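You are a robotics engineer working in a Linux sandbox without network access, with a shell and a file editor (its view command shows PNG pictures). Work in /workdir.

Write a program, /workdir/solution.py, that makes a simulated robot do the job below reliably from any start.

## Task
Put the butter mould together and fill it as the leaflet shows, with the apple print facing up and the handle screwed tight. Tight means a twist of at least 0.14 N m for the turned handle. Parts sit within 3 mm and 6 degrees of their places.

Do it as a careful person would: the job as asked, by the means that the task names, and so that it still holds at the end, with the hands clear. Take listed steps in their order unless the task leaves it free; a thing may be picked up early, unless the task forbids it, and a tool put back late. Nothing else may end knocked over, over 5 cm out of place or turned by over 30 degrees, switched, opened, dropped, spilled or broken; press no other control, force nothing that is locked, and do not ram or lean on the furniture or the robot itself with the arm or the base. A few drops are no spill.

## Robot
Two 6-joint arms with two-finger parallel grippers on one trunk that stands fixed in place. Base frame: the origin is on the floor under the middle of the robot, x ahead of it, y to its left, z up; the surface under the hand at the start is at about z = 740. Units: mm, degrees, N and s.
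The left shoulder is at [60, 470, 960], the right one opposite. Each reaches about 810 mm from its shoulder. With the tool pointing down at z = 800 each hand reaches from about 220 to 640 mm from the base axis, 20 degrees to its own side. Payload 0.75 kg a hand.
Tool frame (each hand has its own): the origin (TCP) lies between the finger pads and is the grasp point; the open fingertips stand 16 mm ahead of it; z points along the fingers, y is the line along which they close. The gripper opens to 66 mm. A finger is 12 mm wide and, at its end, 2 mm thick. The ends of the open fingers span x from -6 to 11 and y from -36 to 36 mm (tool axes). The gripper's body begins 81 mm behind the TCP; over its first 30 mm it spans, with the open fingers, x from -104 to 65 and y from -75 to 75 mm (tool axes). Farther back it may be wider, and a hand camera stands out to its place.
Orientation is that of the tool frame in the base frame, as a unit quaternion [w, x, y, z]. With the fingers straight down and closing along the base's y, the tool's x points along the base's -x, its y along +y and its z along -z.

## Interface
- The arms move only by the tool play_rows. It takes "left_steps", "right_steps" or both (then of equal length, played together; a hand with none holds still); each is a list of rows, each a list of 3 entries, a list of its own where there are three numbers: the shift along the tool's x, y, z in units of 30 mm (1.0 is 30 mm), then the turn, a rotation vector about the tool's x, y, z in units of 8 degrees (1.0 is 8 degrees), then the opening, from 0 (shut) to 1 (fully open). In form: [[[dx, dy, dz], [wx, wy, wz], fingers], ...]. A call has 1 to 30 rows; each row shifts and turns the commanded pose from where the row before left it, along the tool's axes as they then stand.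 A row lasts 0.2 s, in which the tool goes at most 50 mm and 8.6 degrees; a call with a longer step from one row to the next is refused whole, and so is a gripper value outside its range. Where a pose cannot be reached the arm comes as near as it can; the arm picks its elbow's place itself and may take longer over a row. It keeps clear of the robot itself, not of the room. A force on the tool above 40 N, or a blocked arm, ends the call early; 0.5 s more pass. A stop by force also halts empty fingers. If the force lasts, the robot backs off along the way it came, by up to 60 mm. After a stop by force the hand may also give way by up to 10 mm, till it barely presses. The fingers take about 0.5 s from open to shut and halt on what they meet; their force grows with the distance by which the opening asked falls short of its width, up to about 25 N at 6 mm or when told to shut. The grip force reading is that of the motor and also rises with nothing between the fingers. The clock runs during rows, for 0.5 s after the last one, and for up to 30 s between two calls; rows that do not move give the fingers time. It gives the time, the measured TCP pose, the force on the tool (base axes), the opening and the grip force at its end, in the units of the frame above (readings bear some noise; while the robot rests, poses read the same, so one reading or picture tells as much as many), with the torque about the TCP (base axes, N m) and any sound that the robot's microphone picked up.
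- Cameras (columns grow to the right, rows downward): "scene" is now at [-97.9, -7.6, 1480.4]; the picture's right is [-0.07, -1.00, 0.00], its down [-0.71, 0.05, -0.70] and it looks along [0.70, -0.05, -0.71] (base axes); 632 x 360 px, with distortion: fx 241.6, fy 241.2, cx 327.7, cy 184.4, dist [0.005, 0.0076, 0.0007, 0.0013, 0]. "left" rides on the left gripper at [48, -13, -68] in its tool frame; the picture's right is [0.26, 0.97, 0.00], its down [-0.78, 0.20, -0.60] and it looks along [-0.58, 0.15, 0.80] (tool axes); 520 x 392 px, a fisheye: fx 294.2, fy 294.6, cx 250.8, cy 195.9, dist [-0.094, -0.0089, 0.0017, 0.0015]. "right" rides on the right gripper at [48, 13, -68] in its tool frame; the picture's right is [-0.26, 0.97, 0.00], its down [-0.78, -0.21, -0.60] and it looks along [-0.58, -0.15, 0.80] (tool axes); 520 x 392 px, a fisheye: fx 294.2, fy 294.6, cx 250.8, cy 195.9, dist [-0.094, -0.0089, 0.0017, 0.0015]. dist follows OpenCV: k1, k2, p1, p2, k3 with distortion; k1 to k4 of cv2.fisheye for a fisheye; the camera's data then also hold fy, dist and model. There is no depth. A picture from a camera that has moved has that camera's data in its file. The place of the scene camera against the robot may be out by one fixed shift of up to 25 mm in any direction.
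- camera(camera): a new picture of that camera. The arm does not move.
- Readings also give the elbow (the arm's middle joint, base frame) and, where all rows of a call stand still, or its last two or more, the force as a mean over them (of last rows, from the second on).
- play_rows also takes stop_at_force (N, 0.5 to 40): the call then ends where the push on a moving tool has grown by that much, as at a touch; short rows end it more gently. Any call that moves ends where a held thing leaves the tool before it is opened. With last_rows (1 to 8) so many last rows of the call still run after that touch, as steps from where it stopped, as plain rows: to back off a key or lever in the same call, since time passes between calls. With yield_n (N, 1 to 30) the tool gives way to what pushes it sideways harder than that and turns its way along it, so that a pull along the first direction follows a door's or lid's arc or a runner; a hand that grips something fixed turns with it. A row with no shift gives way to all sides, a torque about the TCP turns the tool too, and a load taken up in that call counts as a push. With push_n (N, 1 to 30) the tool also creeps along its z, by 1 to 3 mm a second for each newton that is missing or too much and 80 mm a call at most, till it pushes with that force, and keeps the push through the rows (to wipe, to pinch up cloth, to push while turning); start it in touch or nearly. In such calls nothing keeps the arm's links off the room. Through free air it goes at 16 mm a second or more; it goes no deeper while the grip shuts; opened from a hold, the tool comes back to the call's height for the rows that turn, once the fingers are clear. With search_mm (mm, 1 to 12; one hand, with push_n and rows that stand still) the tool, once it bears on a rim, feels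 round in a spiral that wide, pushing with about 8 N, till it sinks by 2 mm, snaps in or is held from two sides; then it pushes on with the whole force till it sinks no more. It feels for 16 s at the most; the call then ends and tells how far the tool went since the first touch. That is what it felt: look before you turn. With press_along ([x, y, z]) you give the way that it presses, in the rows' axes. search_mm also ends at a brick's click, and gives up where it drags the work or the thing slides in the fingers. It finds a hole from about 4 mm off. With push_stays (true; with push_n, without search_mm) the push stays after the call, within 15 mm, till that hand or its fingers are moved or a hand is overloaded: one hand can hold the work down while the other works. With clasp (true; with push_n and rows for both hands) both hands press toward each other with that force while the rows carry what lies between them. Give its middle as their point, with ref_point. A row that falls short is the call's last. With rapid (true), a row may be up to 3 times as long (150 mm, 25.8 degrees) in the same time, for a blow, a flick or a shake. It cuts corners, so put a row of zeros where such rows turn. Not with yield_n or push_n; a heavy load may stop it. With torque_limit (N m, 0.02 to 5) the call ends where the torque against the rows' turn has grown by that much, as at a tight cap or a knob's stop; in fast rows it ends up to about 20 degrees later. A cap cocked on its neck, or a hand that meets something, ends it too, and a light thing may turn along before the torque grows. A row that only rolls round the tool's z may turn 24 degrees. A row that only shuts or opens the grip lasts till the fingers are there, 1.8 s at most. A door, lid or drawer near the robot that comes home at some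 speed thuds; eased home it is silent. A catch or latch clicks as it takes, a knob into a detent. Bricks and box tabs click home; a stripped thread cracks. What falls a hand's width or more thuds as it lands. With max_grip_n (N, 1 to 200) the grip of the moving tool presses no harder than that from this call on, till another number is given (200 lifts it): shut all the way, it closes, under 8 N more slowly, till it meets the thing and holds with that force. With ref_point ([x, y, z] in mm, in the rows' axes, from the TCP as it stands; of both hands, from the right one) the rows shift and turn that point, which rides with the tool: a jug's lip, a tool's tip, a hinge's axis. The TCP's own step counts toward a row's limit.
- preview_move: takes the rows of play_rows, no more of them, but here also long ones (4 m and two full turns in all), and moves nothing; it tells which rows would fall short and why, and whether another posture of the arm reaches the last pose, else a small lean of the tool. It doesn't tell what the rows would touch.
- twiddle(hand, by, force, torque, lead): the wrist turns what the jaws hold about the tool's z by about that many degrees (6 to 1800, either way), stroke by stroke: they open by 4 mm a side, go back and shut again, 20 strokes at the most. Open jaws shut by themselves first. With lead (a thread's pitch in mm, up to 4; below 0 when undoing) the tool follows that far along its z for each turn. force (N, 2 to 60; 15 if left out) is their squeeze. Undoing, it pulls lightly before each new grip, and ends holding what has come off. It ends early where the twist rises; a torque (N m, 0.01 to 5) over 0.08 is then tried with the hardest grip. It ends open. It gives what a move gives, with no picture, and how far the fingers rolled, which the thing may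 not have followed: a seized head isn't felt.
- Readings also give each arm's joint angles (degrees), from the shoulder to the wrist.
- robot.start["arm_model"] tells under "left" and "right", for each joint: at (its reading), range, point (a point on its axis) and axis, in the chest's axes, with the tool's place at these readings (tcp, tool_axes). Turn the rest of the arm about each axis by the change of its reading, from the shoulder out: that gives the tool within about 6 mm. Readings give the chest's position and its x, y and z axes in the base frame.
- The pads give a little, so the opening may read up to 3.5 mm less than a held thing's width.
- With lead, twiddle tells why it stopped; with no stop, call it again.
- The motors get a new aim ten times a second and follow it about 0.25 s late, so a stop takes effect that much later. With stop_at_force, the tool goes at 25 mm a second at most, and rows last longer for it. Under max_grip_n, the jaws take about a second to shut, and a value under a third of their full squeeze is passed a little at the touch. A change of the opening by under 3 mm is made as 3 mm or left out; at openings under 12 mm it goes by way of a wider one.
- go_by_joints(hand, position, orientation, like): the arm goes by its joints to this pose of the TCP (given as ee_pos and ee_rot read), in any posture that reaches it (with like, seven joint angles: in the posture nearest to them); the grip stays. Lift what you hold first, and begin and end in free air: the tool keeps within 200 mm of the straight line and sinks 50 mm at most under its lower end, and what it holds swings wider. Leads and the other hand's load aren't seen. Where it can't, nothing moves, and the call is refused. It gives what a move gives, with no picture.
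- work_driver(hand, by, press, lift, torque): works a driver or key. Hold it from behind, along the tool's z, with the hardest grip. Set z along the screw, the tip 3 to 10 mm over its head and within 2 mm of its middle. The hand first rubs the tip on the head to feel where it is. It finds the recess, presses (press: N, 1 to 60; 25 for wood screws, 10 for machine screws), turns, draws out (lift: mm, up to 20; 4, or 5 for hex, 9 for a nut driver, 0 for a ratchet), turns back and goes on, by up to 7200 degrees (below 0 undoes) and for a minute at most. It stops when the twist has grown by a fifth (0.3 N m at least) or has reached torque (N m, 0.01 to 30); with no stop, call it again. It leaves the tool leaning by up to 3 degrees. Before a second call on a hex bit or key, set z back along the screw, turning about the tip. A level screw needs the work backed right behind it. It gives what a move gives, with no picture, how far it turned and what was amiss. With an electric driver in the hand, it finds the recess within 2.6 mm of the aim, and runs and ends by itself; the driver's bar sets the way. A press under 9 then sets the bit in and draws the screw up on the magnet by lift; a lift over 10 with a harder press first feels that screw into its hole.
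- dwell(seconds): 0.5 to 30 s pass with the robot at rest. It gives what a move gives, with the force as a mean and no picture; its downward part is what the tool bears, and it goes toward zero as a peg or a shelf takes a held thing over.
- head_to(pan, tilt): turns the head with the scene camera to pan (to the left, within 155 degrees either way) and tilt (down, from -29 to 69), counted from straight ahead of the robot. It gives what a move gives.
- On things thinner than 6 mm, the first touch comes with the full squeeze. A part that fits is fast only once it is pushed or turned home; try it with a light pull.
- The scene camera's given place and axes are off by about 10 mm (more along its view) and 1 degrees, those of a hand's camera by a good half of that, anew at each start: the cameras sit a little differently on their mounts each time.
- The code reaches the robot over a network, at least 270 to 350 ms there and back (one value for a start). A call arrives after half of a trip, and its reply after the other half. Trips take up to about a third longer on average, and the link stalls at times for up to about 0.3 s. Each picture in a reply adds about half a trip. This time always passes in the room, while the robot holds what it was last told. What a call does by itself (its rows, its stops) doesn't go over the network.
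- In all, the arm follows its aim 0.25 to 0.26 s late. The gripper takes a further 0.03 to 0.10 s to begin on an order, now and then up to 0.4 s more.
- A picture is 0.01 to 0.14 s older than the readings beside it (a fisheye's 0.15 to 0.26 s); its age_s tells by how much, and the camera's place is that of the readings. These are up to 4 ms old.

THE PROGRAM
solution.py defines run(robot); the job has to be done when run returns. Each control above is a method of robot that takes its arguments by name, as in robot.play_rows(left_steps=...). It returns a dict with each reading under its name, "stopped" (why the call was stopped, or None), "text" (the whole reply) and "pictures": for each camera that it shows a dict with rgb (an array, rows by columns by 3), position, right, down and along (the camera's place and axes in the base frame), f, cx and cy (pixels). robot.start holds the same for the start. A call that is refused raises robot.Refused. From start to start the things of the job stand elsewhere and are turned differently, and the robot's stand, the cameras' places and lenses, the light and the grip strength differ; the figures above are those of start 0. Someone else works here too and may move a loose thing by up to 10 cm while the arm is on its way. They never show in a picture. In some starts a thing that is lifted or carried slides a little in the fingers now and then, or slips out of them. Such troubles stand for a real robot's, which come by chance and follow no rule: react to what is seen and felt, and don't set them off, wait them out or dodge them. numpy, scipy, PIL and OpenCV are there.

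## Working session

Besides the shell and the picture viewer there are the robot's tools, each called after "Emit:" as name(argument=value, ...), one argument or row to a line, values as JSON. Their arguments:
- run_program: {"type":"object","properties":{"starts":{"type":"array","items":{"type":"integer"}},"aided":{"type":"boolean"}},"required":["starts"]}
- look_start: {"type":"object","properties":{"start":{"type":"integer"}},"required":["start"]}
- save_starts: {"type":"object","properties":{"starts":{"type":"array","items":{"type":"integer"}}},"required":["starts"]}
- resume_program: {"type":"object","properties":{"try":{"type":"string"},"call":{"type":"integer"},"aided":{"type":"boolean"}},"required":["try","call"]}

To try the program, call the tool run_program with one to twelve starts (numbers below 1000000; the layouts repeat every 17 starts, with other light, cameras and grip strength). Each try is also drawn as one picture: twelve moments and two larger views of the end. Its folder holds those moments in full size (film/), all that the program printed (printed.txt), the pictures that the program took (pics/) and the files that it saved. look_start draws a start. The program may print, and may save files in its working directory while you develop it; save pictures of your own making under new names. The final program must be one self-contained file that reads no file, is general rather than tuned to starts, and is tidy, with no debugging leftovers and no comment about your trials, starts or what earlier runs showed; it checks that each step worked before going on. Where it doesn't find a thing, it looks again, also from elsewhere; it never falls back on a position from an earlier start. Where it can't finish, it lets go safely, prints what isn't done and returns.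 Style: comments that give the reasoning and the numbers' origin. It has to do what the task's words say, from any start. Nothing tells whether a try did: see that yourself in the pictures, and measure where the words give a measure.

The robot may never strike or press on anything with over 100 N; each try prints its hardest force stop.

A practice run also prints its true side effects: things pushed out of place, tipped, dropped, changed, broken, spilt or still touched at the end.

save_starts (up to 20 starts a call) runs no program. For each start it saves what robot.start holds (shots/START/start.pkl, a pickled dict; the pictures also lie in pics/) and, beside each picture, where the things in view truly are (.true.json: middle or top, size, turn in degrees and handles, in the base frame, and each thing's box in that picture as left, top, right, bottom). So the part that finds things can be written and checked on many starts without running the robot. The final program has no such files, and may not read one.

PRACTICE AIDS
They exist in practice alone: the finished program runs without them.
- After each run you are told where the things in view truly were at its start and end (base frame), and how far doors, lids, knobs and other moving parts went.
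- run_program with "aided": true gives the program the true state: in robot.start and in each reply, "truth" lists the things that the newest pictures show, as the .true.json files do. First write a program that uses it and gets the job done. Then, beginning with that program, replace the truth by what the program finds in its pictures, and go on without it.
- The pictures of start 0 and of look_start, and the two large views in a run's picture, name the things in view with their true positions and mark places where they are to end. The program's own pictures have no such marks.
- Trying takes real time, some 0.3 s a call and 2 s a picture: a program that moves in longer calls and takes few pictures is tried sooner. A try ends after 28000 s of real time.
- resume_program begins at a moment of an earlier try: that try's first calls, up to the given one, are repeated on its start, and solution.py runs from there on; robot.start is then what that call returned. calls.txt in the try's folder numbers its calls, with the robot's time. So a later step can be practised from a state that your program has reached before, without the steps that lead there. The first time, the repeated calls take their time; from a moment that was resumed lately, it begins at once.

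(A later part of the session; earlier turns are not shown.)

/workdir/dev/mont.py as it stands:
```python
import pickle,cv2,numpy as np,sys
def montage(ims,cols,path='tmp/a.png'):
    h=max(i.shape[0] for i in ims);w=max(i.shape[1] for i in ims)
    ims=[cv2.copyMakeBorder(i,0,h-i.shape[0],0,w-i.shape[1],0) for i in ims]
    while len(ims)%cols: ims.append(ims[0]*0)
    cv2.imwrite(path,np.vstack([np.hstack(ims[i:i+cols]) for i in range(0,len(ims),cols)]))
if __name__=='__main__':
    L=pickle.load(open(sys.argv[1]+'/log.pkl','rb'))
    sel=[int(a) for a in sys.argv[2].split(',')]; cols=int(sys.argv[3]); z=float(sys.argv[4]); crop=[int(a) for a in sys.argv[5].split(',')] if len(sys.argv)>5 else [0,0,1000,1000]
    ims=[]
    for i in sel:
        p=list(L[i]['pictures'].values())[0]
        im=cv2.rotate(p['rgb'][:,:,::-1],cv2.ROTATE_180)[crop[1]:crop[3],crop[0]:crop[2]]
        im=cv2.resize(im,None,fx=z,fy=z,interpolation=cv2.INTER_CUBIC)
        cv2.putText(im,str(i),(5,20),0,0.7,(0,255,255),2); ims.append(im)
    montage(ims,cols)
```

View /workdir/tmp/a.png

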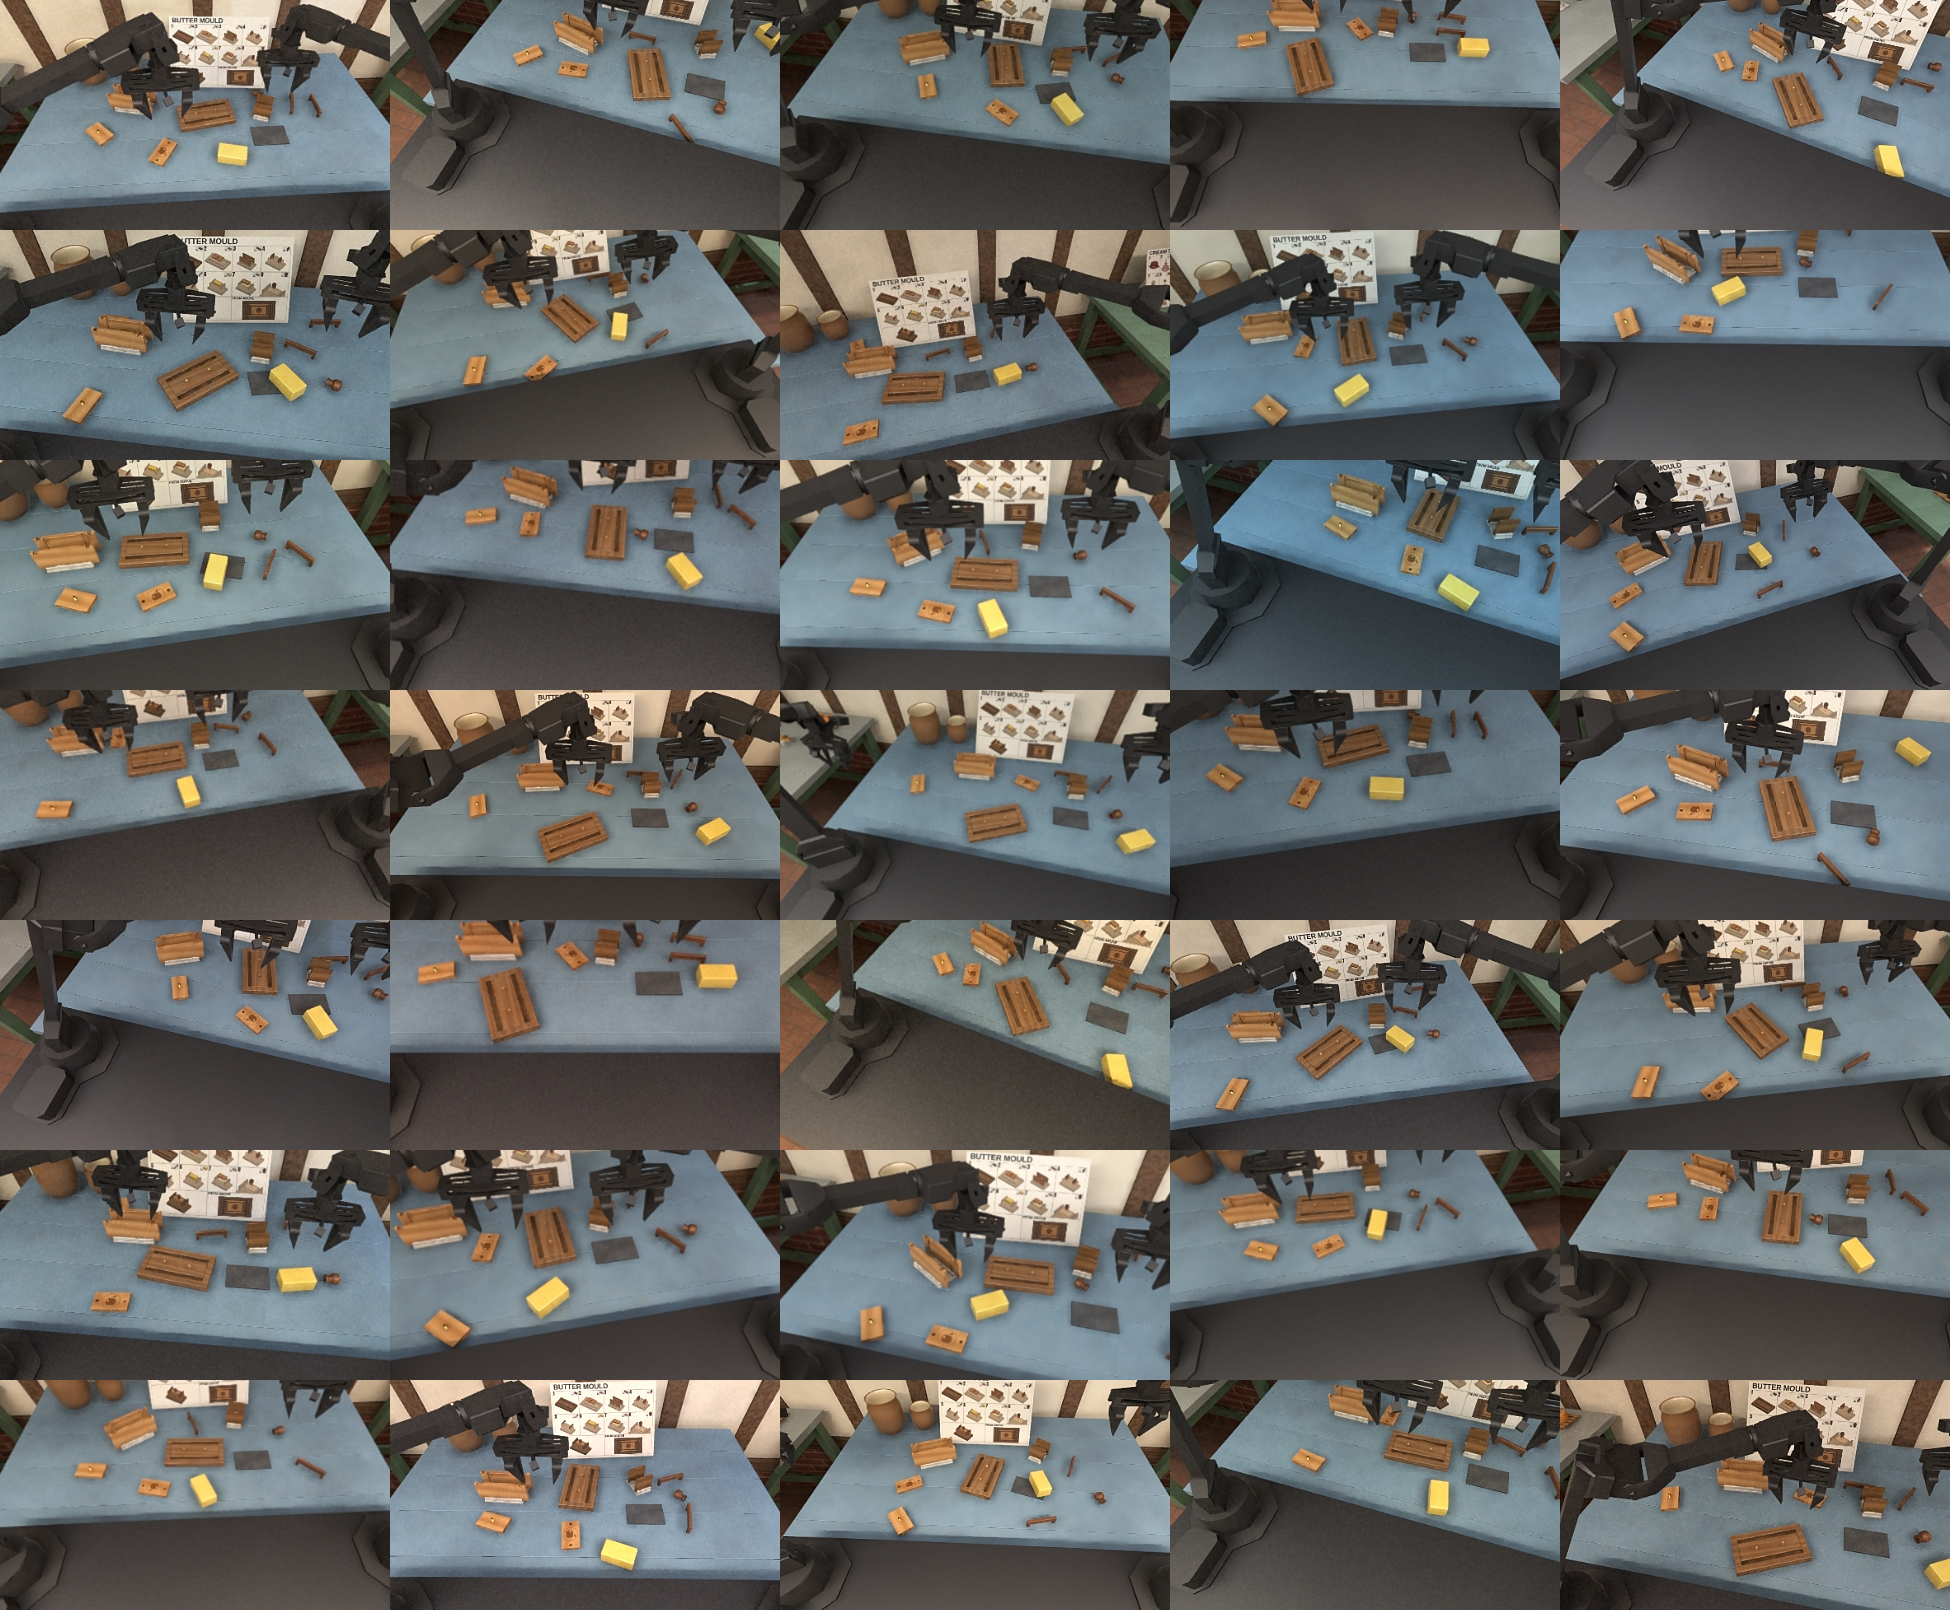

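```bash
mkdir -p /workdir/src; cd /workdir; cat > src/a_geometry.py <<'EOF'
import cv2
import numpy as np
from scipy.spatial.transform import Rotation

TABLE = 740.0  # height of the work top; all lengths are in mm, all angles in degrees


class Trouble(Exception):
    """A step could not be done as planned."""


# ------------------------------------------------------------------ geometry

def pose(R=None, p=None):
    T = np.eye(4)
    if R is not None:
        T[:3, :3] = R
    if p is not None:
        T[:3, 3] = p
    return T


def inv(T):
    return pose(T[:3, :3].T, -T[:3, :3].T @ T[:3, 3])


def turn(x=0.0, y=0.0, z=0.0):
    """The pose turned by the rotation vector (x, y, z)."""
    return pose(cv2.Rodrigues(np.radians([x, y, z], dtype=float))[0])


def shift(x=0.0, y=0.0, z=0.0):
    return pose(None, (x, y, z))


def step(v):
    """The pose given by three shifts and a rotation vector."""
    return shift(*v[:3]) @ turn(*v[3:])


def unstep(T):
    return np.r_[T[:3, 3], Rotation.from_matrix(T[:3, :3]).as_rotvec(degrees=True)]


def apply(T, P):
    return np.asarray(P, float) @ T[:3, :3].T + T[:3, 3]


def adjoint(T):
    """Takes a small step in the axes of T to the same step in the axes that T is given in."""
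    R, A = T[:3, :3], np.zeros((6, 6))
    A[:3, :3] = A[3:, 3:] = R
    A[:3, 3:] = np.radians(np.cross(T[:3, 3], R.T).T)
    return A


def unit(v):
    return v / (np.linalg.norm(v, axis=-1, keepdims=True) + 1e-12)


def heading(v):
    return float(np.degrees(np.arctan2(v[1], v[0])))


def wrap(angle):
    return (angle + 180.0) % 360.0 - 180.0


def flat(x, y, yaw, height=0.0):
    """The pose of a thing that stands level, so high above the table."""
    return shift(x, y, TABLE + height) @ turn(z=yaw)


def ramp(value, low, high):
    return np.clip((value - low) / (high - low), 0.0, 1.0)


DOWN = turn(y=180)  # the tool pointing down, its camera on the side of -x

# ---------------------------------------------------------------- kinematics
# Link lengths and joint ranges are those of robot.start["arm_model"]. The left arm mirrors
# the right one in the signs of its readings only, so both use the same formulae here.

SHOULDER = {"left": np.array([60.0, 470.0, 960.0]), "right": np.array([60.0, -470.0, 960.0])}
UPPER_ARM, FOREARM, WRIST_TO_TCP, ELBOW_KINK = 305.85, 300.0, 199.73, 11.227
# Well inside the ranges, and clear of the straight elbow and the straight wrist.
JOINT_LOW = np.array([-150.0, -90.0, 25.0, -120.0, 12.0, -170.0])
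JOINT_HIGH = np.array([150.0, 67.0, 160.0, 120.0, 122.0, 170.0])


def chain(side, q):
    """The tool's pose, and a point and the direction of each joint's axis."""
    waist = shift(*SHOULDER[side]) @ turn(z=q[0])
    elbow = waist @ turn(y=q[1] + ELBOW_KINK) @ shift(z=UPPER_ARM)
    wrist = elbow @ turn(y=q[2] - ELBOW_KINK) @ shift(z=FOREARM) @ turn(z=q[3])
    tool = wrist @ turn(y=q[4]) @ turn(z=q[5]) @ shift(z=WRIST_TO_TCP)
    points = np.array([T[:3, 3] for T in (waist, waist, elbow, wrist, wrist, wrist)])
    axes = np.array([waist[:3, 2], waist[:3, 1], waist[:3, 1], wrist[:3, 2], wrist[:3, 1], tool[:3, 2]])
    return tool, points, axes


def solve_joints(side, T):
    """Joint angles (elbow up) for one tool pose or a stack of them; too far gives a straight elbow."""
    R = T[..., :3, :3]
    w = T[..., :3, 3] - WRIST_TO_TCP * R[..., 2] - SHOULDER[side]
    waist = np.arctan2(w[..., 1], w[..., 0])
    bend = np.arccos(np.clip(((w * w).sum(-1) - UPPER_ARM ** 2 - FOREARM ** 2) / (2 * UPPER_ARM * FOREARM), -1, 1))
    lean = (np.arctan2(np.hypot(w[..., 0], w[..., 1]), w[..., 2])
            - np.arctan2(FOREARM * np.sin(bend), UPPER_ARM + FOREARM * np.cos(bend)))
    forearm = Rotation.from_euler("ZY", np.stack([waist, lean + bend], -1)).as_matrix()
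    M = np.swapaxes(forearm, -1, -2) @ R
    q = np.stack([waist, lean, bend, np.arctan2(M[..., 1, 2], M[..., 0, 2]),
                  np.arccos(np.clip(M[..., 2, 2], -1, 1)), np.arctan2(M[..., 2, 1], -M[..., 2, 0])], -1)
    return np.degrees(q) + [0, -ELBOW_KINK, ELBOW_KINK, 0, 0, 0]


def joint_room(q):
    """How far the tightest joint is from its limit; below zero the pose is out of reach."""
    return np.minimum(q - JOINT_LOW, JOINT_HIGH - q).min(-1)


EOF
cat > src/b_shapes.py <<'EOF'
# -------------------------------------------------------------------- shapes

class Shape:
    """A solid made of boxes (x0, x1, y0, y1, z0, z1) and turned pieces (x, y, [(z, radius), ...]).

    It keeps points along its edges, each with the edge's direction and the normals of the two
    faces that meet there. Rings (x, y, z, radius) are circles that show on a top face.
    """

    def __init__(self, colour, boxes=(), turned=(), rings=(), bevel=1.0):
        self.colour = colour
        self.boxes = np.array([[b[0::2], b[1::2]] for b in boxes], float).reshape(-1, 2, 3)
        self.turned = [(np.array([x, y], float), np.array(profile, float)) for x, y, profile in turned]
        blocks = [[[*(c - p[:, 1].max()), p[0, 0]], [*(c + p[:, 1].max()), p[-1, 0]]] for c, p in self.turned]
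        self.blocks = np.concatenate([self.boxes, np.reshape(blocks, (-1, 2, 3))])
        self.low, self.high = self.blocks[:, 0].min(0), self.blocks[:, 1].max(0)
        self.middle, self.radius = (self.low + self.high) / 2, np.linalg.norm(self.high - self.low) / 2
        edges = [e for box in self.boxes for e in self._box_edges(box, bevel)]
        for centre, profile in self.turned:
            line = np.vstack([[profile[0, 0], 0], profile, [profile[-1, 0], 0]])
            normals = unit(np.diff(line, axis=0)[:, ::-1] * [-1, 1])
            edges += [self._ring(*centre, z, r, a, b) for (z, r), a, b in zip(profile, normals, normals[1:])]
        edges += [self._ring(*ring, (1, 0), (1, 0)) for ring in rings]
        self.edge = np.concatenate([np.full(len(e[0]), i) for i, e in enumerate(edges)])
        self.points, self.along, self.face_a, self.face_b, self.convex, self.bevel = map(np.concatenate, zip(*edges))
        self.skin = self._skin()

    def _box_edges(self, box, bevel):
        for a in range(3):
            d, u, v = np.roll(np.eye(3), -a, axis=0)
            length = (box[1] - box[0]) @ d - 2 * bevel
            n = int(length / 3.7) + 1
            run = np.outer(box[0] @ d + bevel + length * (np.arange(n) + 0.5) / n, d)
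            signs = np.array([(1, 1), (1, -1), (-1, 1), (-1, -1)])
            for P in (run + box[i] * u + box[j] * v for i in (0, 1) for j in (0, 1)):
                # Of the four quarters round a real edge, one (convex) or three (concave) are solid.
                solid = np.stack([self._in_boxes(P + 0.2 * (i * u + j * v)) for i, j in signs], 1)
                real = solid.sum(1) % 2 == 1
                convex = solid[real].sum(1) == 1
                out = np.where(convex[:, None], -signs[solid[real].argmax(1)], signs[solid[real].argmin(1)])
                yield P[real], np.tile(d, (real.sum(), 1)), out[:, :1] * u, out[:, 1:] * v, convex, convex * bevel

    @staticmethod
    def _ring(x, y, z, radius, normal_a, normal_b):
        n = 24 if radius > 8 else 12
        angle = np.arange(n) * 2 * np.pi / n
        out, up = np.c_[np.cos(angle), np.sin(angle), np.zeros(n)], np.array([0.0, 0.0, 1.0])
        a, b = (rise * up + outward * out for rise, outward in (normal_a, normal_b))
        return [x, y, z] + radius * out, np.cross(up, out), a, b, np.ones(n, bool), np.zeros(n)

    def _in_boxes(self, P):
        return ((P[:, None] > self.boxes[:, 0]) & (P[:, None] < self.boxes[:, 1])).all(2).any(1)

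    def _skin(self):
        """Points spread through the solid, a little under its surface, for colour and clearance tests."""
        grids = [np.stack(np.meshgrid(*(np.linspace(a + 2, b - 2, int((b - a) / 12) + 2) for a, b in box.T)), -1)
                 for box in self.boxes]
        for centre, profile in self.turned:
            for z in np.linspace(profile[0, 0] + 2, profile[-1, 0] - 2, 5):
                grids.append(self._ring(*centre, z, np.interp(z, *profile.T) - 2, (0, 1), (0, 1))[0])
        return np.vstack([g.reshape(-1, 3) for g in grids])

    def outline(self, eye):
        """Edge points that face the eye: place, direction, outward direction (on the silhouette), edge number."""
        view = eye - self.points
        sees_a, sees_b = (self.face_a * view).sum(1) > 0, (self.face_b * view).sum(1) > 0
        corner = self.face_a + self.face_b
        out = unit(np.cross(self.along, view))
        out *= (np.sign((out * corner).sum(1)) * (sees_a != sees_b))[:, None]
        # A rounded edge shows where the line of sight grazes it, or else at its middle.
        P = self.points + self.bevel[:, None] * (np.where((sees_a != sees_b)[:, None], out, unit(corner)) - corner)
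        keep = np.where(self.convex, sees_a | sees_b, sees_a & sees_b)
        parts = [(P[keep], self.along[keep], out[keep], self.edge[keep])]
        for centre, profile in self.turned:
            for (z0, r0), (z1, r1) in zip(profile, profile[1:]):
                slope, t = (r1 - r0) / (z1 - z0), np.array([[0.2], [0.5], [0.8]])
                grazing = (r0 + slope * (eye[2] - z0)) / np.linalg.norm(eye[:2] - centre)
                for sign in (1, -1) if abs(grazing) < 1 else ():
                    angle = np.radians(heading(eye[:2] - centre)) + sign * np.arccos(grazing)
                    u = np.array([np.cos(angle), np.sin(angle)])
                    parts.append((np.c_[centre + (r0 + (r1 - r0) * t) * u, z0 + (z1 - z0) * t],
                                  np.tile(unit(np.r_[slope * u, 1]), (3, 1)), np.tile(unit(np.r_[u, -slope]), (3, 1)),
                                  np.full(3, self.edge[-1] + len(parts))))
        return [np.concatenate(column) for column in zip(*parts)]

    def hides(self, eye, P):
        """Which of the points lie behind the solid, seen from the eye."""
        far = np.linalg.norm(P - eye, axis=1)
        ray = (P - eye) / far[:, None] + 1e-9
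        thin = 0.2  # lets the solid's own silhouette through
        a, b = ((corner - eye) / ray[:, None] for corner in (self.blocks[:, 0] + thin, self.blocks[:, 1] - thin))
        enter, leave = np.minimum(a, b).max(2), np.minimum(np.maximum(a, b).min(2), far[:, None] - 2.0)
        hit = (enter < leave) & (leave > 0)
        for k, (centre, profile) in enumerate(self.turned, len(self.boxes)):
            i = np.nonzero(hit[:, k])[0]
            Q = eye + ray[i] * np.linspace(enter[i, k], leave[i, k], 16)[..., None]
            inside = np.linalg.norm(Q[..., :2] - centre, axis=-1) < np.interp(Q[..., 2], *profile.T) - 0.3
            hit[i, k] = inside.any(0)
        return hit.any(1)

    def distance(self, P):
        """Distance of each point from the solid, below zero inside it."""
        d = np.maximum(self.blocks[:, 0] - P[..., None, :], P[..., None, :] - self.blocks[:, 1])
        return (np.linalg.norm(np.maximum(d, 0), axis=-1) + np.minimum(d.max(-1), 0)).min(-1)


def both(*boxes, axis):
    """The boxes and their mirror images along x (axis 0) or y (axis 1)."""
    i = 2 * axis
    return [c for b in boxes for c in (b, (*b[:i], -b[i + 1], -b[i], *b[i + 2:]))]


def make_shapes(g):
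    rack = lambda length, width, slot, gap, rail: Shape("pale", [(-length, length, -width, width, 0, 8)] + both(
        (-length, length, slot + gap, slot + gap + rail, 8, g.rh), (-length, length, slot - gap - rail, slot - gap, 8, g.rh), axis=1))
    return {
        "base": Shape("wood", [(-g.bl, g.bl, -g.bw, g.bw, 0, g.sf), (-g.sl, g.sl, -g.si, g.si, g.sf, g.bh)]
                      + both((-g.sl, g.sl, g.so, g.bw, g.sf, g.bh), axis=1) + both((g.sl, g.bl, -g.bw, g.bw, g.sf, g.bh), axis=0),
                      [(x, 0, [(g.bh, g.pr), (g.pt, g.pr)]) for x in (-g.px, g.px)], bevel=g.bev),
        "print": Shape("wood", [(-g.pL, g.pL, -g.pW, g.pW, 0, g.pH)], rings=[(x, 0, g.pH, g.hr) for x in (-g.hx, g.hx)], bevel=g.bev),
        "side": Shape("wood", [(-g.gx0, g.gx0, -g.sT, g.sT, 0, g.sH)] + both(
            (g.gx0, g.gx1, -g.sT, g.gf, 0, g.sH), (g.gx1, g.n0, -g.sT, g.sT, 0, g.sH), (g.n0, g.n1, -g.sT, g.sT, 0, g.st), (g.n1, g.sL, -g.sT, g.sT, 0, g.sH), axis=0), bevel=g.bev),
        "end": Shape("wood", [(-g.eT, g.eT, -g.eW, g.eW, 0, g.eH)], bevel=g.bev),
        "clamp": Shape("wood", [(-g.cT, g.cT, -g.ci, g.ci, g.cb, g.cH)] + both((-g.cT, g.cT, g.ci, g.cL, 0, g.cH), axis=1), bevel=g.bev),
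        "butter": Shape("butter", [(-g.uL, g.uL, -g.uW, g.uW, 0, g.uH)], bevel=g.ubev),
        "press": Shape("wood", [(-g.qL, g.qL, -g.qW, g.qW, 0, g.ph)], [(0, 0, [(g.ph, g.sr), (g.stud, g.sr)])], bevel=g.bev),
        "handle": Shape("wood", turned=[(0, 0, [(0, g.hr0), (g.h1, g.hr0), (g.h2, g.hr1), (g.h3, g.hr1), (g.h4, g.hR), (g.h5, g.hR), (g.h6, g.hr2)])]),
        "slate": Shape("dark", [(-65, 65, -42, 42, 0, 7)]),
        "long rack": rack(70, 44, g.sp, g.rg, g.rw), "short rack": rack(30, 41, g.sp2, g.rg2, g.rw),
    }


DIM = dict(bev=1.0, bl=108, bw=62, sf=13.5, bh=23, sl=89, si=29, so=42.3, px=38.7, pr=3.6, pt=33, pL=50, pW=28.5, pH=12, hx=38.7, hr=4.1,
           gx0=51.1, gx1=62.1, gf=2.2, sT=6, sH=76, n0=68.4, n1=79.5, st=68, sL=88, eT=5, eW=33, eH=66, cT=5, ci=42.6, cb=18.8, cH=37, cL=52,
           uL=49, uW=27, uH=44, ubev=3.0, qL=50.5, qW=28.5, ph=15, sr=3.8, stud=30,
           hr0=12.6, h1=3.8, h2=9.5, hr1=9.8, h3=15.2, h4=22.2, hR=16.7, h5=36.7, h6=42, hr2=9, rh=20, sp=28, sp2=26, rg=7.5, rg2=6, rw=6)
SHAPES = make_shapes(type("G", (), DIM))


class Fingers:
    """The two fingers at one opening, as the hand's own camera sees them (measured in its pictures)."""

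    colour = "dark"
    middle, radius = np.zeros(3), 40.0
    # Corners of one finger: x, distance outward from the pad's face, z.
    TIP = [(-1.3, -0.1, 16.0), (8.3, 0.0, 16.2), (8.3, 1.9, 16.4), (-1.3, 1.9, 16.0)]
    WAIST = [(-17.5, 4.2, -30.0), (15.0, 4.2, -30.0), (17.8, 21.5, -30.0), (-17.5, 21.5, -30.0)]
    ROOT = [(-32.0, 8.0, -72.0), (24.0, 8.0, -72.0), (26.0, 40.0, -72.0), (-32.0, 40.0, -72.0)]

    def __init__(self, width):
        self.width = width
        self.corners = [(np.array([self.TIP, self.WAIST, self.ROOT]) + [0, width / 2, 0]) * [1, s, 1] for s in (1, -1)]
        self.skin = np.vstack([np.linspace(tip.mean(0), waist.mean(0), 12)[1:] for tip, waist, _ in self.corners])

    def outline(self, eye):
        parts = []
        for tip, waist, _ in self.corners:
            for a, b, n in ((tip[0], waist[0], 16), (tip[0], tip[1], 3), (tip[2], (tip[2] + 2 * waist[2]) / 3, 16)):
                P = np.linspace(a, b, n + 3)[2:-1]
                out = unit(np.cross(b - a, eye - P))
                out *= np.sign((out * (P - (tip.mean(0) + waist.mean(0)) / 2)).sum(1))[:, None]
                parts.append((P, np.tile(unit(b - a), (n, 1)), out, np.full(n, len(parts))))
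        return [np.concatenate(column) for column in zip(*parts)]

    def hulls(self):
        """Points along the edges of each finger's two convex pieces."""
        return [np.linspace(c[i], c[i + 1], 6).reshape(-1, 3) for c in self.corners for i in (0, 1)]


EOF
cat > src/c_vision.py <<'EOF'
# ------------------------------------------------------------------ pictures

class Picture:
    """One camera picture with its lens model and the colour maps that the search works on."""

    def __init__(self, data, arm=None):
        self.arm, self.joints = arm, arm and arm.q.copy()
        self.focal, self.centre = np.array([data["f"], data["fy"]]), np.array([data["cx"], data["cy"]])
        self.lens, self.fisheye = data["dist"], data["model"] == "fisheye"
        self.rgb = cv2.GaussianBlur(np.asarray(data["rgb"], np.float32), (0, 0), 0.6)
        self.size = np.array(self.rgb.shape[1::-1])
        self.blocked = self.rgb.max(2) < 6  # the black corners of a fisheye; the robot is added later
        r, g, b = cv2.split(self.rgb)
        # Red over blue is above 0.2 on wood and butter and below -0.05 on the table in any light;
        # green tells butter (nearly as green as red) from wood.
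        warmth, green = (r - b) / (r + b + 20), (g - b) / np.maximum(r - b, 10)
        warm, yellow = ramp(warmth, 0.06, 0.2), ramp(green, 0.64, 0.8)
        bright = self.rgb.max(2) / np.percentile(self.rgb.max(2), 75)
        neutral = 1 - ramp(np.abs(warmth), 0.12, 0.2)
        self.maps = {"wood": warm * (1 - yellow), "butter": warm * yellow, "table": ramp(-warmth, 0.02, 0.08) * ramp(bright, 0.4, 0.6),
                     "dark": neutral * (1 - ramp(bright, 0.4, 0.65)),
                     "pale": ramp(warmth, -0.08, -0.02) * (1 - warm) * ramp(bright, 0.4, 0.65),
                     "shade": np.log(self.rgb.mean(2) + 12) * 3}
        self.slopes = {}

    def project(self, P):
        """Pixels of points given in the camera's axes (OpenCV's two lens models)."""
        k, xy = self.lens, P[..., :2]
        if self.fisheye:
            r = np.hypot(P[..., 0], P[..., 1]) + 1e-9
            angle = np.minimum(np.arctan2(r, P[..., 2]), 1.4)
            xy = xy * (angle * np.polyval([*k[3::-1], 1], angle ** 2) / r)[..., None]
        else:
            xy = xy / np.maximum(P[..., 2:], 1.0)
            r = np.minimum((xy * xy).sum(-1, keepdims=True), 9.0)
            xy = xy * (1 + r * (k[0] + r * k[1]) + 2 * (xy @ [k[3], k[2]])[..., None]) + r * [k[3], k[2]]
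        return xy * self.focal + self.centre

    def sample(self, image, uv, outside=0.0):
        """The image's values at pixels of shape (..., n, 2)."""
        grid = uv.reshape(-1, uv.shape[-2], 2).astype(np.float32)
        values = cv2.remap(image, grid, None, cv2.INTER_LINEAR, borderValue=(outside,) * 4)
        return values.reshape(uv.shape[:-1] + image.shape[2:])

    def clear(self, uv):
        """Which pixels lie well inside the picture and are not covered by the robot."""
        i = np.clip(uv, 0, self.size - 1).astype(int)
        return ((uv > 5) & (uv < self.size - 6)).all(-1) & ~self.blocked[i[..., 1], i[..., 0]]

    def slope(self, name, blur):
        """Gradient of a colour map, scaled so that a full step gives 1 at any blur."""
        if (name, blur) not in self.slopes:
            gy, gx = np.gradient(cv2.GaussianBlur(self.maps[name].astype(np.float32), (0, 0), blur))
            self.slopes[name, blur] = np.dstack([gx, gy]) * np.float32(2.5 * np.hypot(blur, 0.8))
        return self.slopes[name, blur]

    def find_edges(self, uv, normal, spread):
        """How far along each normal the likeliest edge lies, in pixels, and how sure it is (0 to 1)."""
        k = np.arange(-int(2.5 * spread) - 2.5, int(2.5 * spread) + 2.6, 0.5)
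        lines = uv[:, None] + k[:, None] * normal[:, None]
        along = (normal[:, ::-1] * [1, -1])[:, None]
        colours = sum(self.sample(self.rgb, lines + j * along) for j in (-1.5, -0.5, 0.5, 1.5)) / 4
        change = np.linalg.norm(colours[:, 3:] - colours[:, :-3], axis=2)
        contrast = change / (np.linalg.norm(colours[:, 3:] + colours[:, :-3], axis=2) / 2 + 30)
        before, here, after, contrast, k = change[:, :-2], change[:, 1:-1], change[:, 2:], contrast[:, 1:-1], k[2:-3] + 0.25
        sure = (here >= before) & (here > after) & (contrast > 0.025)  # 2.5 % is above the grain
        sure = sure * contrast ** 2 / (contrast ** 2 + 0.06 ** 2)
        best = np.arange(len(uv)), (sure * np.exp(-0.5 * (k / spread) ** 2)).argmax(1)
        between = 0.25 * (before - after)[best] / np.minimum((before - 2 * here + after)[best], -1e-6)
        return k[best[1]] + np.clip(between, -0.25, 0.25), sure[best]


class Sighting:
    """The edges of a shape that a picture should show when the shape has pose T in the camera's axes."""

    def __init__(self, picture, shape, T, others=()):
        self.picture, self.shape = picture, shape
        columns = shape.outline(inv(T)[:3, 3])
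        P = apply(T, np.vstack([columns[0], shape.skin]))
        seen = picture.clear(picture.project(P)) & (P[:, 2] > 0.35 * np.linalg.norm(P, axis=1))
        n = len(columns[0])
        for other, U in others:
            i = np.nonzero(seen[:n] if other is shape and U is T else seen)[0]
            seen[i] = ~other.hides(inv(U)[:3, 3], apply(inv(U), P[i]))
        self.points, self.along, self.out, self.edge = (c[seen[:n]] for c in columns)
        self.skin = shape.skin[seen[n:]]

    def linearise(self, T):
        """Pixels and normals of the edge points, and how the pixels move with a small step of T."""
        P, R, project = apply(T, self.points), T[:3, :3], self.picture.project
        uv = project(P)
        move = np.stack([(project(P + 0.01 * R[:, i]) - uv) / 0.01 for i in range(3)], -1)
        normal = unit(np.einsum("nij,nj->ni", move, self.along))[:, ::-1] * [1, -1]
        normal *= np.where(np.einsum("ni,nij,nj->n", normal, move, self.out) < 0, -1, 1)[:, None]
        return uv, normal, np.concatenate([move, np.radians(np.cross(self.points[:, None], move))], -1)

    def search(self, T, cov, random):
        """The step from T, drawn from its covariance, that lays the edges best on the picture's."""
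        picture, colour = self.picture, self.shape.colour
        values, vectors = np.linalg.eigh(cov)
        root, x = vectors * np.sqrt(np.maximum(values, 0)), np.zeros(6)
        pick = random.permutation(len(self.points))[:160]
        rim = self.out[pick].any(1)
        _, normal, J = (c[pick] for c in self.linearise(T))
        spread = np.sqrt(((J @ root) ** 2).sum((1, 2)).mean())
        draws = random.normal(size=(int(np.clip(150 * spread, 300, 2500)), 6)) * 1.2
        for blur in [b for b in (8, 4, 2) if b < 0.6 * spread] + [2, 1, 1, 1]:
            steps = draws @ root.T
            R = Rotation.from_rotvec(steps[:, 3:], degrees=True).as_matrix()
            uv = picture.project(apply(T, self.points[pick] @ R.transpose(0, 2, 1) + steps[:, None, :3]))
            # Across the silhouette the part's colour has to end; inner edges only change in shade.
            score = np.clip(-(picture.sample(picture.slope(colour, blur), uv) * normal).sum(-1), -0.3, 0.8) * rim
            if blur <= 2:
                score = score + 0.6 * np.tanh(np.abs((picture.sample(picture.slope("shade", blur), uv) * normal).sum(-1)) * 2)
            elite = draws[np.argsort(0.004 * (draws ** 2).sum(1) - score.mean(1))[:20]]
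            x = root @ elite[0]
            scatter = (random.normal(size=(280, 20)) @ (elite - elite.mean(0))) / 7
            draws = np.vstack([elite, elite[random.integers(10, size=280)] + scatter
                               + random.normal(size=(280, 6)) * 0.3 * blur / max(spread, 1)])
        return x

    def refine(self, T, cov, x):
        """Gauss-Newton from step x. Gives the step, the picture's information on it and the share of edges found."""
        for spread in (2.0, 1.4, 1.0, 1.0):
            uv, normal, J = self.linearise(T @ step(x))
            J = np.einsum("ni,nij->nj", normal, J)
            offset, sure = self.picture.find_edges(uv, normal, spread)
            offset, previous = offset + J @ x, x
            for _ in range(3):
                miss = offset - J @ x
                weight = sure / (1 + (miss / (0.6 * spread)) ** 2) ** 2 * np.where(self.out.any(1), 1.0, 0.5)
                # An edge's points share its error (about 0.3 pixel), so a long edge counts little more than a short one.
                weight /= 0.3 ** 2 * (2 + 0.5 * np.bincount(self.edge, weight)[self.edge])
                information, pull = J.T @ (J * weight[:, None]), J.T @ (weight * offset)
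                x = cov @ np.linalg.solve(np.eye(6) + information @ cov, pull)
        found = np.minimum(2 * sure, 1) * (np.abs(offset - J @ x) < 1.1)
        return x, information, pull, np.average(found, weights=np.where(self.out.any(1), 1.0, 0.5))

    def colour_share(self, T):
        """The share of the part's surface that shows its colour."""
        uv = self.picture.project(apply(T, self.skin))
        return self.picture.sample(self.picture.maps[self.shape.colour], uv[None]).mean() if len(uv) else 1.0


EOF
cat > src/d_world.py <<'EOF'
# ----------------------------------------------------------------- estimator
# The arms read several degrees off, and the fits leave about a millimetre of play. So one Kalman
# filter carries everything that is uncertain: each arm's joint offsets, each camera's mount and
# each part's pose, as a tree of frames. Every picture corrects all of them together.

class Frame:
    """A pose relative to a parent frame (None: the room), with six uncertain numbers."""

    def __init__(self, world, parent, local, sigma):
        self.world, self.parent, self.local = world, parent, local
        self.slot = slice(len(world.cov), len(world.cov) + 6)
        world.frames.append(self)
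        world.cov = np.pad(world.cov, (0, 6))
        world.cov[self.slot, self.slot] = np.diag(np.square(sigma))

    def pose(self):
        return self.local if self.parent is None else self.parent.pose() @ self.local

    def own_motion(self):
        return adjoint(self.pose())

    def motion(self):
        """How this frame moves in the room with each of the filter's numbers."""
        G = np.zeros((6, len(self.world.cov))) if self.parent is None else self.parent.motion()
        G[:, self.slot] = self.own_motion()
        return G

    def relative(self, other):
        """How this frame moves against another (None: the room), in its own axes."""
        return adjoint(inv(self.pose())) @ (self.motion() - (0 if other is None else other.motion()))

    def correct(self, x):
        self.local = self.local @ step(x)

    def loosen(self, sigma, keep=1.0, axes=None):
        """Adds uncertainty along the given axes (a pose in the room); keep is the share of the old error that stays."""
        A = np.eye(6) if axes is None else adjoint(inv(self.pose()) @ axes)
        F, cov = A @ np.diag(np.ones(6) * keep) @ np.linalg.inv(A), self.world.cov
        cov[self.slot] = F @ cov[self.slot]
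        cov[:, self.slot] = cov[:, self.slot] @ F.T
        cov[self.slot, self.slot] += A @ np.diag(np.square(sigma)) @ A.T

    def set_pose(self, T):
        self.local = T if self.parent is None else inv(self.parent.pose()) @ T

    def attach(self, parent):
        """From now on this frame moves with another one."""
        T, F = self.pose(), np.eye(len(self.world.cov))
        F[self.slot] = self.relative(parent)
        self.world.cov = F @ self.world.cov @ F.T
        self.parent = parent
        self.set_pose(T)

    def rides_on(self, other):
        return self is other or (self.parent is not None and self.parent.rides_on(other))


class Joints(Frame):
    """The end of an arm; its uncertain numbers are the offsets of the six joint readings."""

    def __init__(self, world, parent, side, q):
        super().__init__(world, parent, chain(side, q)[0], [1.0, 1.5, 1.5, 2.0, 2.0, 2.5])
        self.side, self.q, self.offset = side, q, np.zeros(6)

    def own_motion(self):
        _, points, axes = chain(self.side, self.q + self.offset)
        return adjoint(self.parent.pose()) @ np.vstack([np.radians(np.cross(points, axes)).T, axes.T])

    def correct(self, x):
        self.offset = self.offset + x
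        self.local = chain(self.side, self.q + self.offset)[0]


class Body(Frame):
    def __init__(self, world, kind, parent, local, sigma):
        super().__init__(world, parent, local, sigma)
        self.kind, self.shape = kind, SHAPES[kind]
        world.bodies.append(self)

    def middle(self):
        return apply(self.pose(), self.shape.middle)


class Linkage:
    """The frames of one arm: its foot, its joints, the tool and the camera on it."""

    # The cameras' nominal mounts, from the poses that come with their pictures.
    MOUNT = {"left": (47.362, -12.531, -67.542, -31.157, -23.953, 72.406),
             "right": (47.593, 12.637, -68.495, -25.668, -33.379, 100.801)}
    DRIFT = np.array([0.5, 0.5, 0.5, 0.15, 0.15, 0.15])  # what fixed joint offsets leave unexplained

    def __init__(self, world, side, q):
        self.world, self.side, self.width = world, side, 66.0
        self.foot = Frame(world, None, np.eye(4), [1.0, 1.0, 1.0, 0.05, 0.05, 0.05])
        self.joints = Joints(world, self.foot, side, q)
        self.tool = Frame(world, self.joints, np.eye(4), self.DRIFT)
        self.camera = Frame(world, self.tool, step(self.MOUNT[side]), [5, 5, 5, 0.4, 0.4, 0.4])
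        world.arms.append(self)

    @property
    def q(self):
        return self.joints.q

    def moved_to(self, q):
        """Takes new joint readings. The unexplained part of the error is forgotten over some 25 degrees of travel."""
        keep = np.exp(-np.linalg.norm((q - self.q) * [1, 1, 1, 0.5, 0.5, 0.5]) / 25 - 0.01)
        self.joints.q = q
        self.joints.correct(np.zeros(6))
        self.tool.local = step(keep * unstep(self.tool.local))
        self.tool.loosen(self.DRIFT * np.sqrt(1 - keep ** 2), keep)

    def joints_for(self, T):
        """The readings at which the tool truly has pose T (or each pose of a stack)."""
        return solve_joints(self.side, inv(self.foot.local) @ T @ inv(self.tool.local)) - self.joints.offset

    def hulls(self):
        """The arm as convex clouds of points in the room."""
        T, points = self.tool.pose(), chain(self.side, self.q)[1]
        palm = np.array([(x, y, z) for x in (-60, 0, 70) for y in (-75, 0, 75) for z in (-81, -130)])
        ball = 55 * np.vstack([np.eye(3), -np.eye(3)])
        links = [(points[0], points[2]), (points[2], points[3]), (points[3], apply(T, (0, 0, -120)))]
        return ([apply(T, h) for h in Fingers(self.width).hulls()],
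                [apply(T, palm)] + [(np.linspace(a, b, 5)[:, None] + ball).reshape(-1, 3) for a, b in links])


class World:
    def __init__(self):
        self.cov, self.frames, self.bodies, self.arms = np.zeros((0, 0)), [], [], []
        self.random = np.random.default_rng(0)
        self.scene_camera = None

    def camera_of(self, picture):
        """The picture's camera, with its arm set back to where it was at the time."""
        if picture.arm is None:
            return self.scene_camera
        if not np.array_equal(picture.arm.q, picture.joints):
            picture.arm.moved_to(picture.joints)
        return picture.arm.camera

    def mask_robot(self, picture):
        to_camera, mask = inv(self.camera_of(picture).pose()), picture.blocked.astype(np.uint8)
        for arm in self.arms:
            fingers, rest = arm.hulls()
            for hull in fingers if arm is picture.arm else fingers + rest:
                P = apply(to_camera, hull)
                P = P[P[:, 2] > -0.2 * np.linalg.norm(P, axis=1)] if arm is picture.arm else P[P[:, 2] > 20]
                if len(P) > 2:
                    cv2.fillConvexPoly(mask, cv2.convexHull(picture.project(P).round().astype(np.int32)), 1)
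        picture.blocked = cv2.dilate(mask, cv2.getStructuringElement(cv2.MORPH_ELLIPSE, (9, 9))) > 0

    def absorb(self, H, information, pull):
        """The Kalman update for a measurement of the six numbers H x, given in information form."""
        gain = self.cov @ H.T @ np.linalg.inv(np.eye(6) + information @ H @ self.cov @ H.T)
        x = gain @ pull
        cov = self.cov - gain @ information @ H @ self.cov
        self.cov = (cov + cov.T) / 2
        for frame in self.frames:
            frame.correct(x[frame.slot])

    def sighting(self, picture, shape, T, ignore=()):
        """What the picture should show of a shape at T (camera's axes), among the known bodies."""
        to_camera, others = inv(self.camera_of(picture).pose()), [(shape, T)]
        here = apply(T, shape.middle)
        for body in self.bodies:
            U = to_camera @ body.pose()
            there = apply(U, body.shape.middle)
            apart = np.arccos(np.clip(unit(here) @ unit(there), -1, 1))
            if body not in ignore and apart < 1.6 * (shape.radius / np.linalg.norm(here) + body.shape.radius / np.linalg.norm(there)):
                others.append((body.shape, U))
        return Sighting(picture, shape, T, others)

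    def match(self, picture, frame, sight, least=0.55):
        """Fits a frame's shape to the picture and, if it fits, corrects the filter.

        sight(T) gives the Sighting for a pose. Returns the share of edges found; None if too little is in view.
        """
        camera = self.camera_of(picture)
        T, H = inv(camera.pose()) @ frame.pose(), frame.relative(camera)
        cov, seen, x = H @ self.cov @ H.T, sight(T), np.zeros(6)
        if len(seen.points) < 20:
            return None
        _, normal, J = seen.linearise(T)
        if np.einsum("nij,jk,nik->n", J, cov, J).mean() > 1.2 ** 2:
            x = seen.search(T, cov, self.random)
            seen = sight(T @ step(x))
            if len(seen.points) < 20:
                return None
        x, information, pull, share = seen.refine(T, cov, x)
        share *= ramp(seen.colour_share(T @ step(x)), 0.2, 0.7)
        if share >= least:
            self.absorb(H, information, pull)
            if np.abs(x).max() > 1.5:
                # A large correction is not linear in the filter's numbers: make the rest of it as well.
                H = frame.relative(camera)
                rest = unstep(inv(inv(camera.pose()) @ frame.pose()) @ T @ step(x))
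                spread = H @ self.cov @ H.T
                x = self.cov @ H.T @ np.linalg.solve(spread + 1e-6 * np.eye(6), rest)
                for f in self.frames:
                    f.correct(x[f.slot])
        return share

    def see(self, picture, body, least=0.55):
        return self.match(picture, body, lambda T: self.sighting(picture, body.shape, T, [body]), least)

    def observe(self, picture, first=()):
        """Matches all bodies near enough to be measured, the largest in the picture first."""
        eye = self.camera_of(picture).pose()[:3, 3]
        size = {b: b.shape.radius / np.linalg.norm(b.middle() - eye) for b in self.bodies}
        near = [b for b in self.bodies if np.linalg.norm(b.middle() - eye) < 520 and b not in first]
        return {b: self.see(picture, b) for b in [*first, *sorted(near, key=size.get, reverse=True)]}


EOF
cat > dev/build.py <<'EOF'
import glob,sys
parts=sorted(glob.glob('/workdir/src/[a-y]_*.py'))
s=''.join(open(p).read() for p in parts).rstrip()+'\n'
open('/workdir/dev/sol.py','w').write(s)
extra=''.join('\n\n'+open(a).read() for a in sys.argv[1:])
open('/workdir/solution.py','w').write(s+extra)
EOF
cat > dev/dbg.py <<'EOF'
import sys; sys.path.insert(0,'/workdir/dev')
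from sol import *
import pickle,json,glob,time
from mont import montage
np.set_printoptions(suppress=True,linewidth=170,precision=2)
KIND={'mould base':'base','apple print board':'print','grooved side':'side','end board':'end','mould clamp':'clamp','butter block':'butter','pressing board':'press','turned handle':'handle','butter slate':'slate','short rack':'short rack','long rack':'long rack'}
def truepose(t):
    T=turn(z=t['yaw'])
    if t['name']=='turned handle' and t['tilt']>45: T=T@turn(y=-90)
    return pose(T[:3,:3],np.array(t['centre'][:2]+[np.mean(t['foot_top_z'])])-T[:3,2]*t['size'][2]/2)
def readq(r,side):
    w,x,y,z=r[side+'_ee_rot'];return solve_joints(side,pose(Rotation.from_quat([x,y,z,w]).as_matrix(),r[side+'_ee_pos']))
def overlay(W,pic,z=2,crop=None,mask=True,extra=()):
    im=pic.rgb[:,:,::-1].copy()*1.15
    if mask: im[pic.blocked]=im[pic.blocked]*.8+[40,0,20]
    im=cv2.resize(np.clip(im,0,255).astype(np.uint8),None,fx=z,fy=z,interpolation=cv2.INTER_CUBIC)
    C=inv(W.camera_of(pic).pose())
    pts=[apply(C@b.pose(),W.sighting(pic,b.shape,C@b.pose(),[b]).points) for b in W.bodies]+list(extra)
    for P in pts:
        for u in pic.project(P): cv2.circle(im,tuple(np.round((u+.5)*z*16-8).astype(int)),int(12),(0,255,0),-1,cv2.LINE_AA,4)
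    if pic.fisheye: im=cv2.rotate(im,cv2.ROTATE_180)
    if crop: im=im[int(crop[1]*z):int(crop[3]*z),int(crop[0]*z):int(crop[2]*z)]
    return im
EOF
cat > dev/t1.py <<'EOF'
from dbg import *
L=pickle.load(open('runs/005_start13/log.pkl','rb'));TH=pickle.load(open('tmp/ba13.pkl','rb'))[1]
W=World();A={s:Linkage(W,s,readq(L[0]['state'],s)) for s in('left','right')}
F=pickle.load(open('runs/006_start13/log.pkl','rb'))
ims=[]
for r in (F[0],F[2],F[7],F[9]):
    s=list(r['pictures'])[0];a=A[s];a.moved_to(readq(r['state'],s));a.width=r['state'][s+'_gripper_width'];p=Picture(r['pictures'][s],a);f=Fingers(a.width)
    t=time.time();print(s,W.match(p,a.tool,lambda T:Sighting(p,f,T)),unstep(inv(step(a.MOUNT[s]))@a.camera.local),np.sqrt(np.diag(W.cov)[a.camera.slot]),time.time()-t)
    W.mask_robot(p);ims.append(overlay(W,p,1.5,extra=[apply(inv(a.camera.local),f.outline(a.camera.local[:3,3])[0])]))
for t in TH:
    T=truepose(t);Body(W,KIND[t['name']],None,T,[.5,.5,.1,.05,.05,.5] if t['tilt']<45 else [.3,.5,.5,.5,1,.5])
for i in [33,34,35]+list(range(62)):
    r=L[i];s=list(r['pictures'])[0]
    for k in A: A[k].moved_to(readq(r['state'],k));A[k].width=66
    t=time.time();p=Picture(r['pictures'][s],A[s]);W.mask_robot(p);o=W.observe(p)
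    print(i,s,round(time.time()-t,2),' '.join(f'{b.kind}:{v:.2f}' for b,v in o.items() if v is not None),unstep(A[s].tool.local))
    if i in(4,37): ims.append(overlay(W,p,1.5))
for s in A: print(A[s].joints.offset,unstep(inv(step(A[s].MOUNT[s]))@A[s].camera.local))
montage(ims,2)
EOF
python dev/build.py; PYTHONPATH=dev python dev/t1.py 2>&1 | cut -c1-210
```

```text
Traceback (most recent call last):
  File "/workdir/dev/t1.py", line 1, in <module>
    from dbg import *
  File "/workdir/dev/dbg.py", line 2, in <module>
    from sol import *
  File "/workdir/dev/sol.py", line 1, in <module>
    import cv2
ModuleNotFoundError: No module named 'cv2'
```

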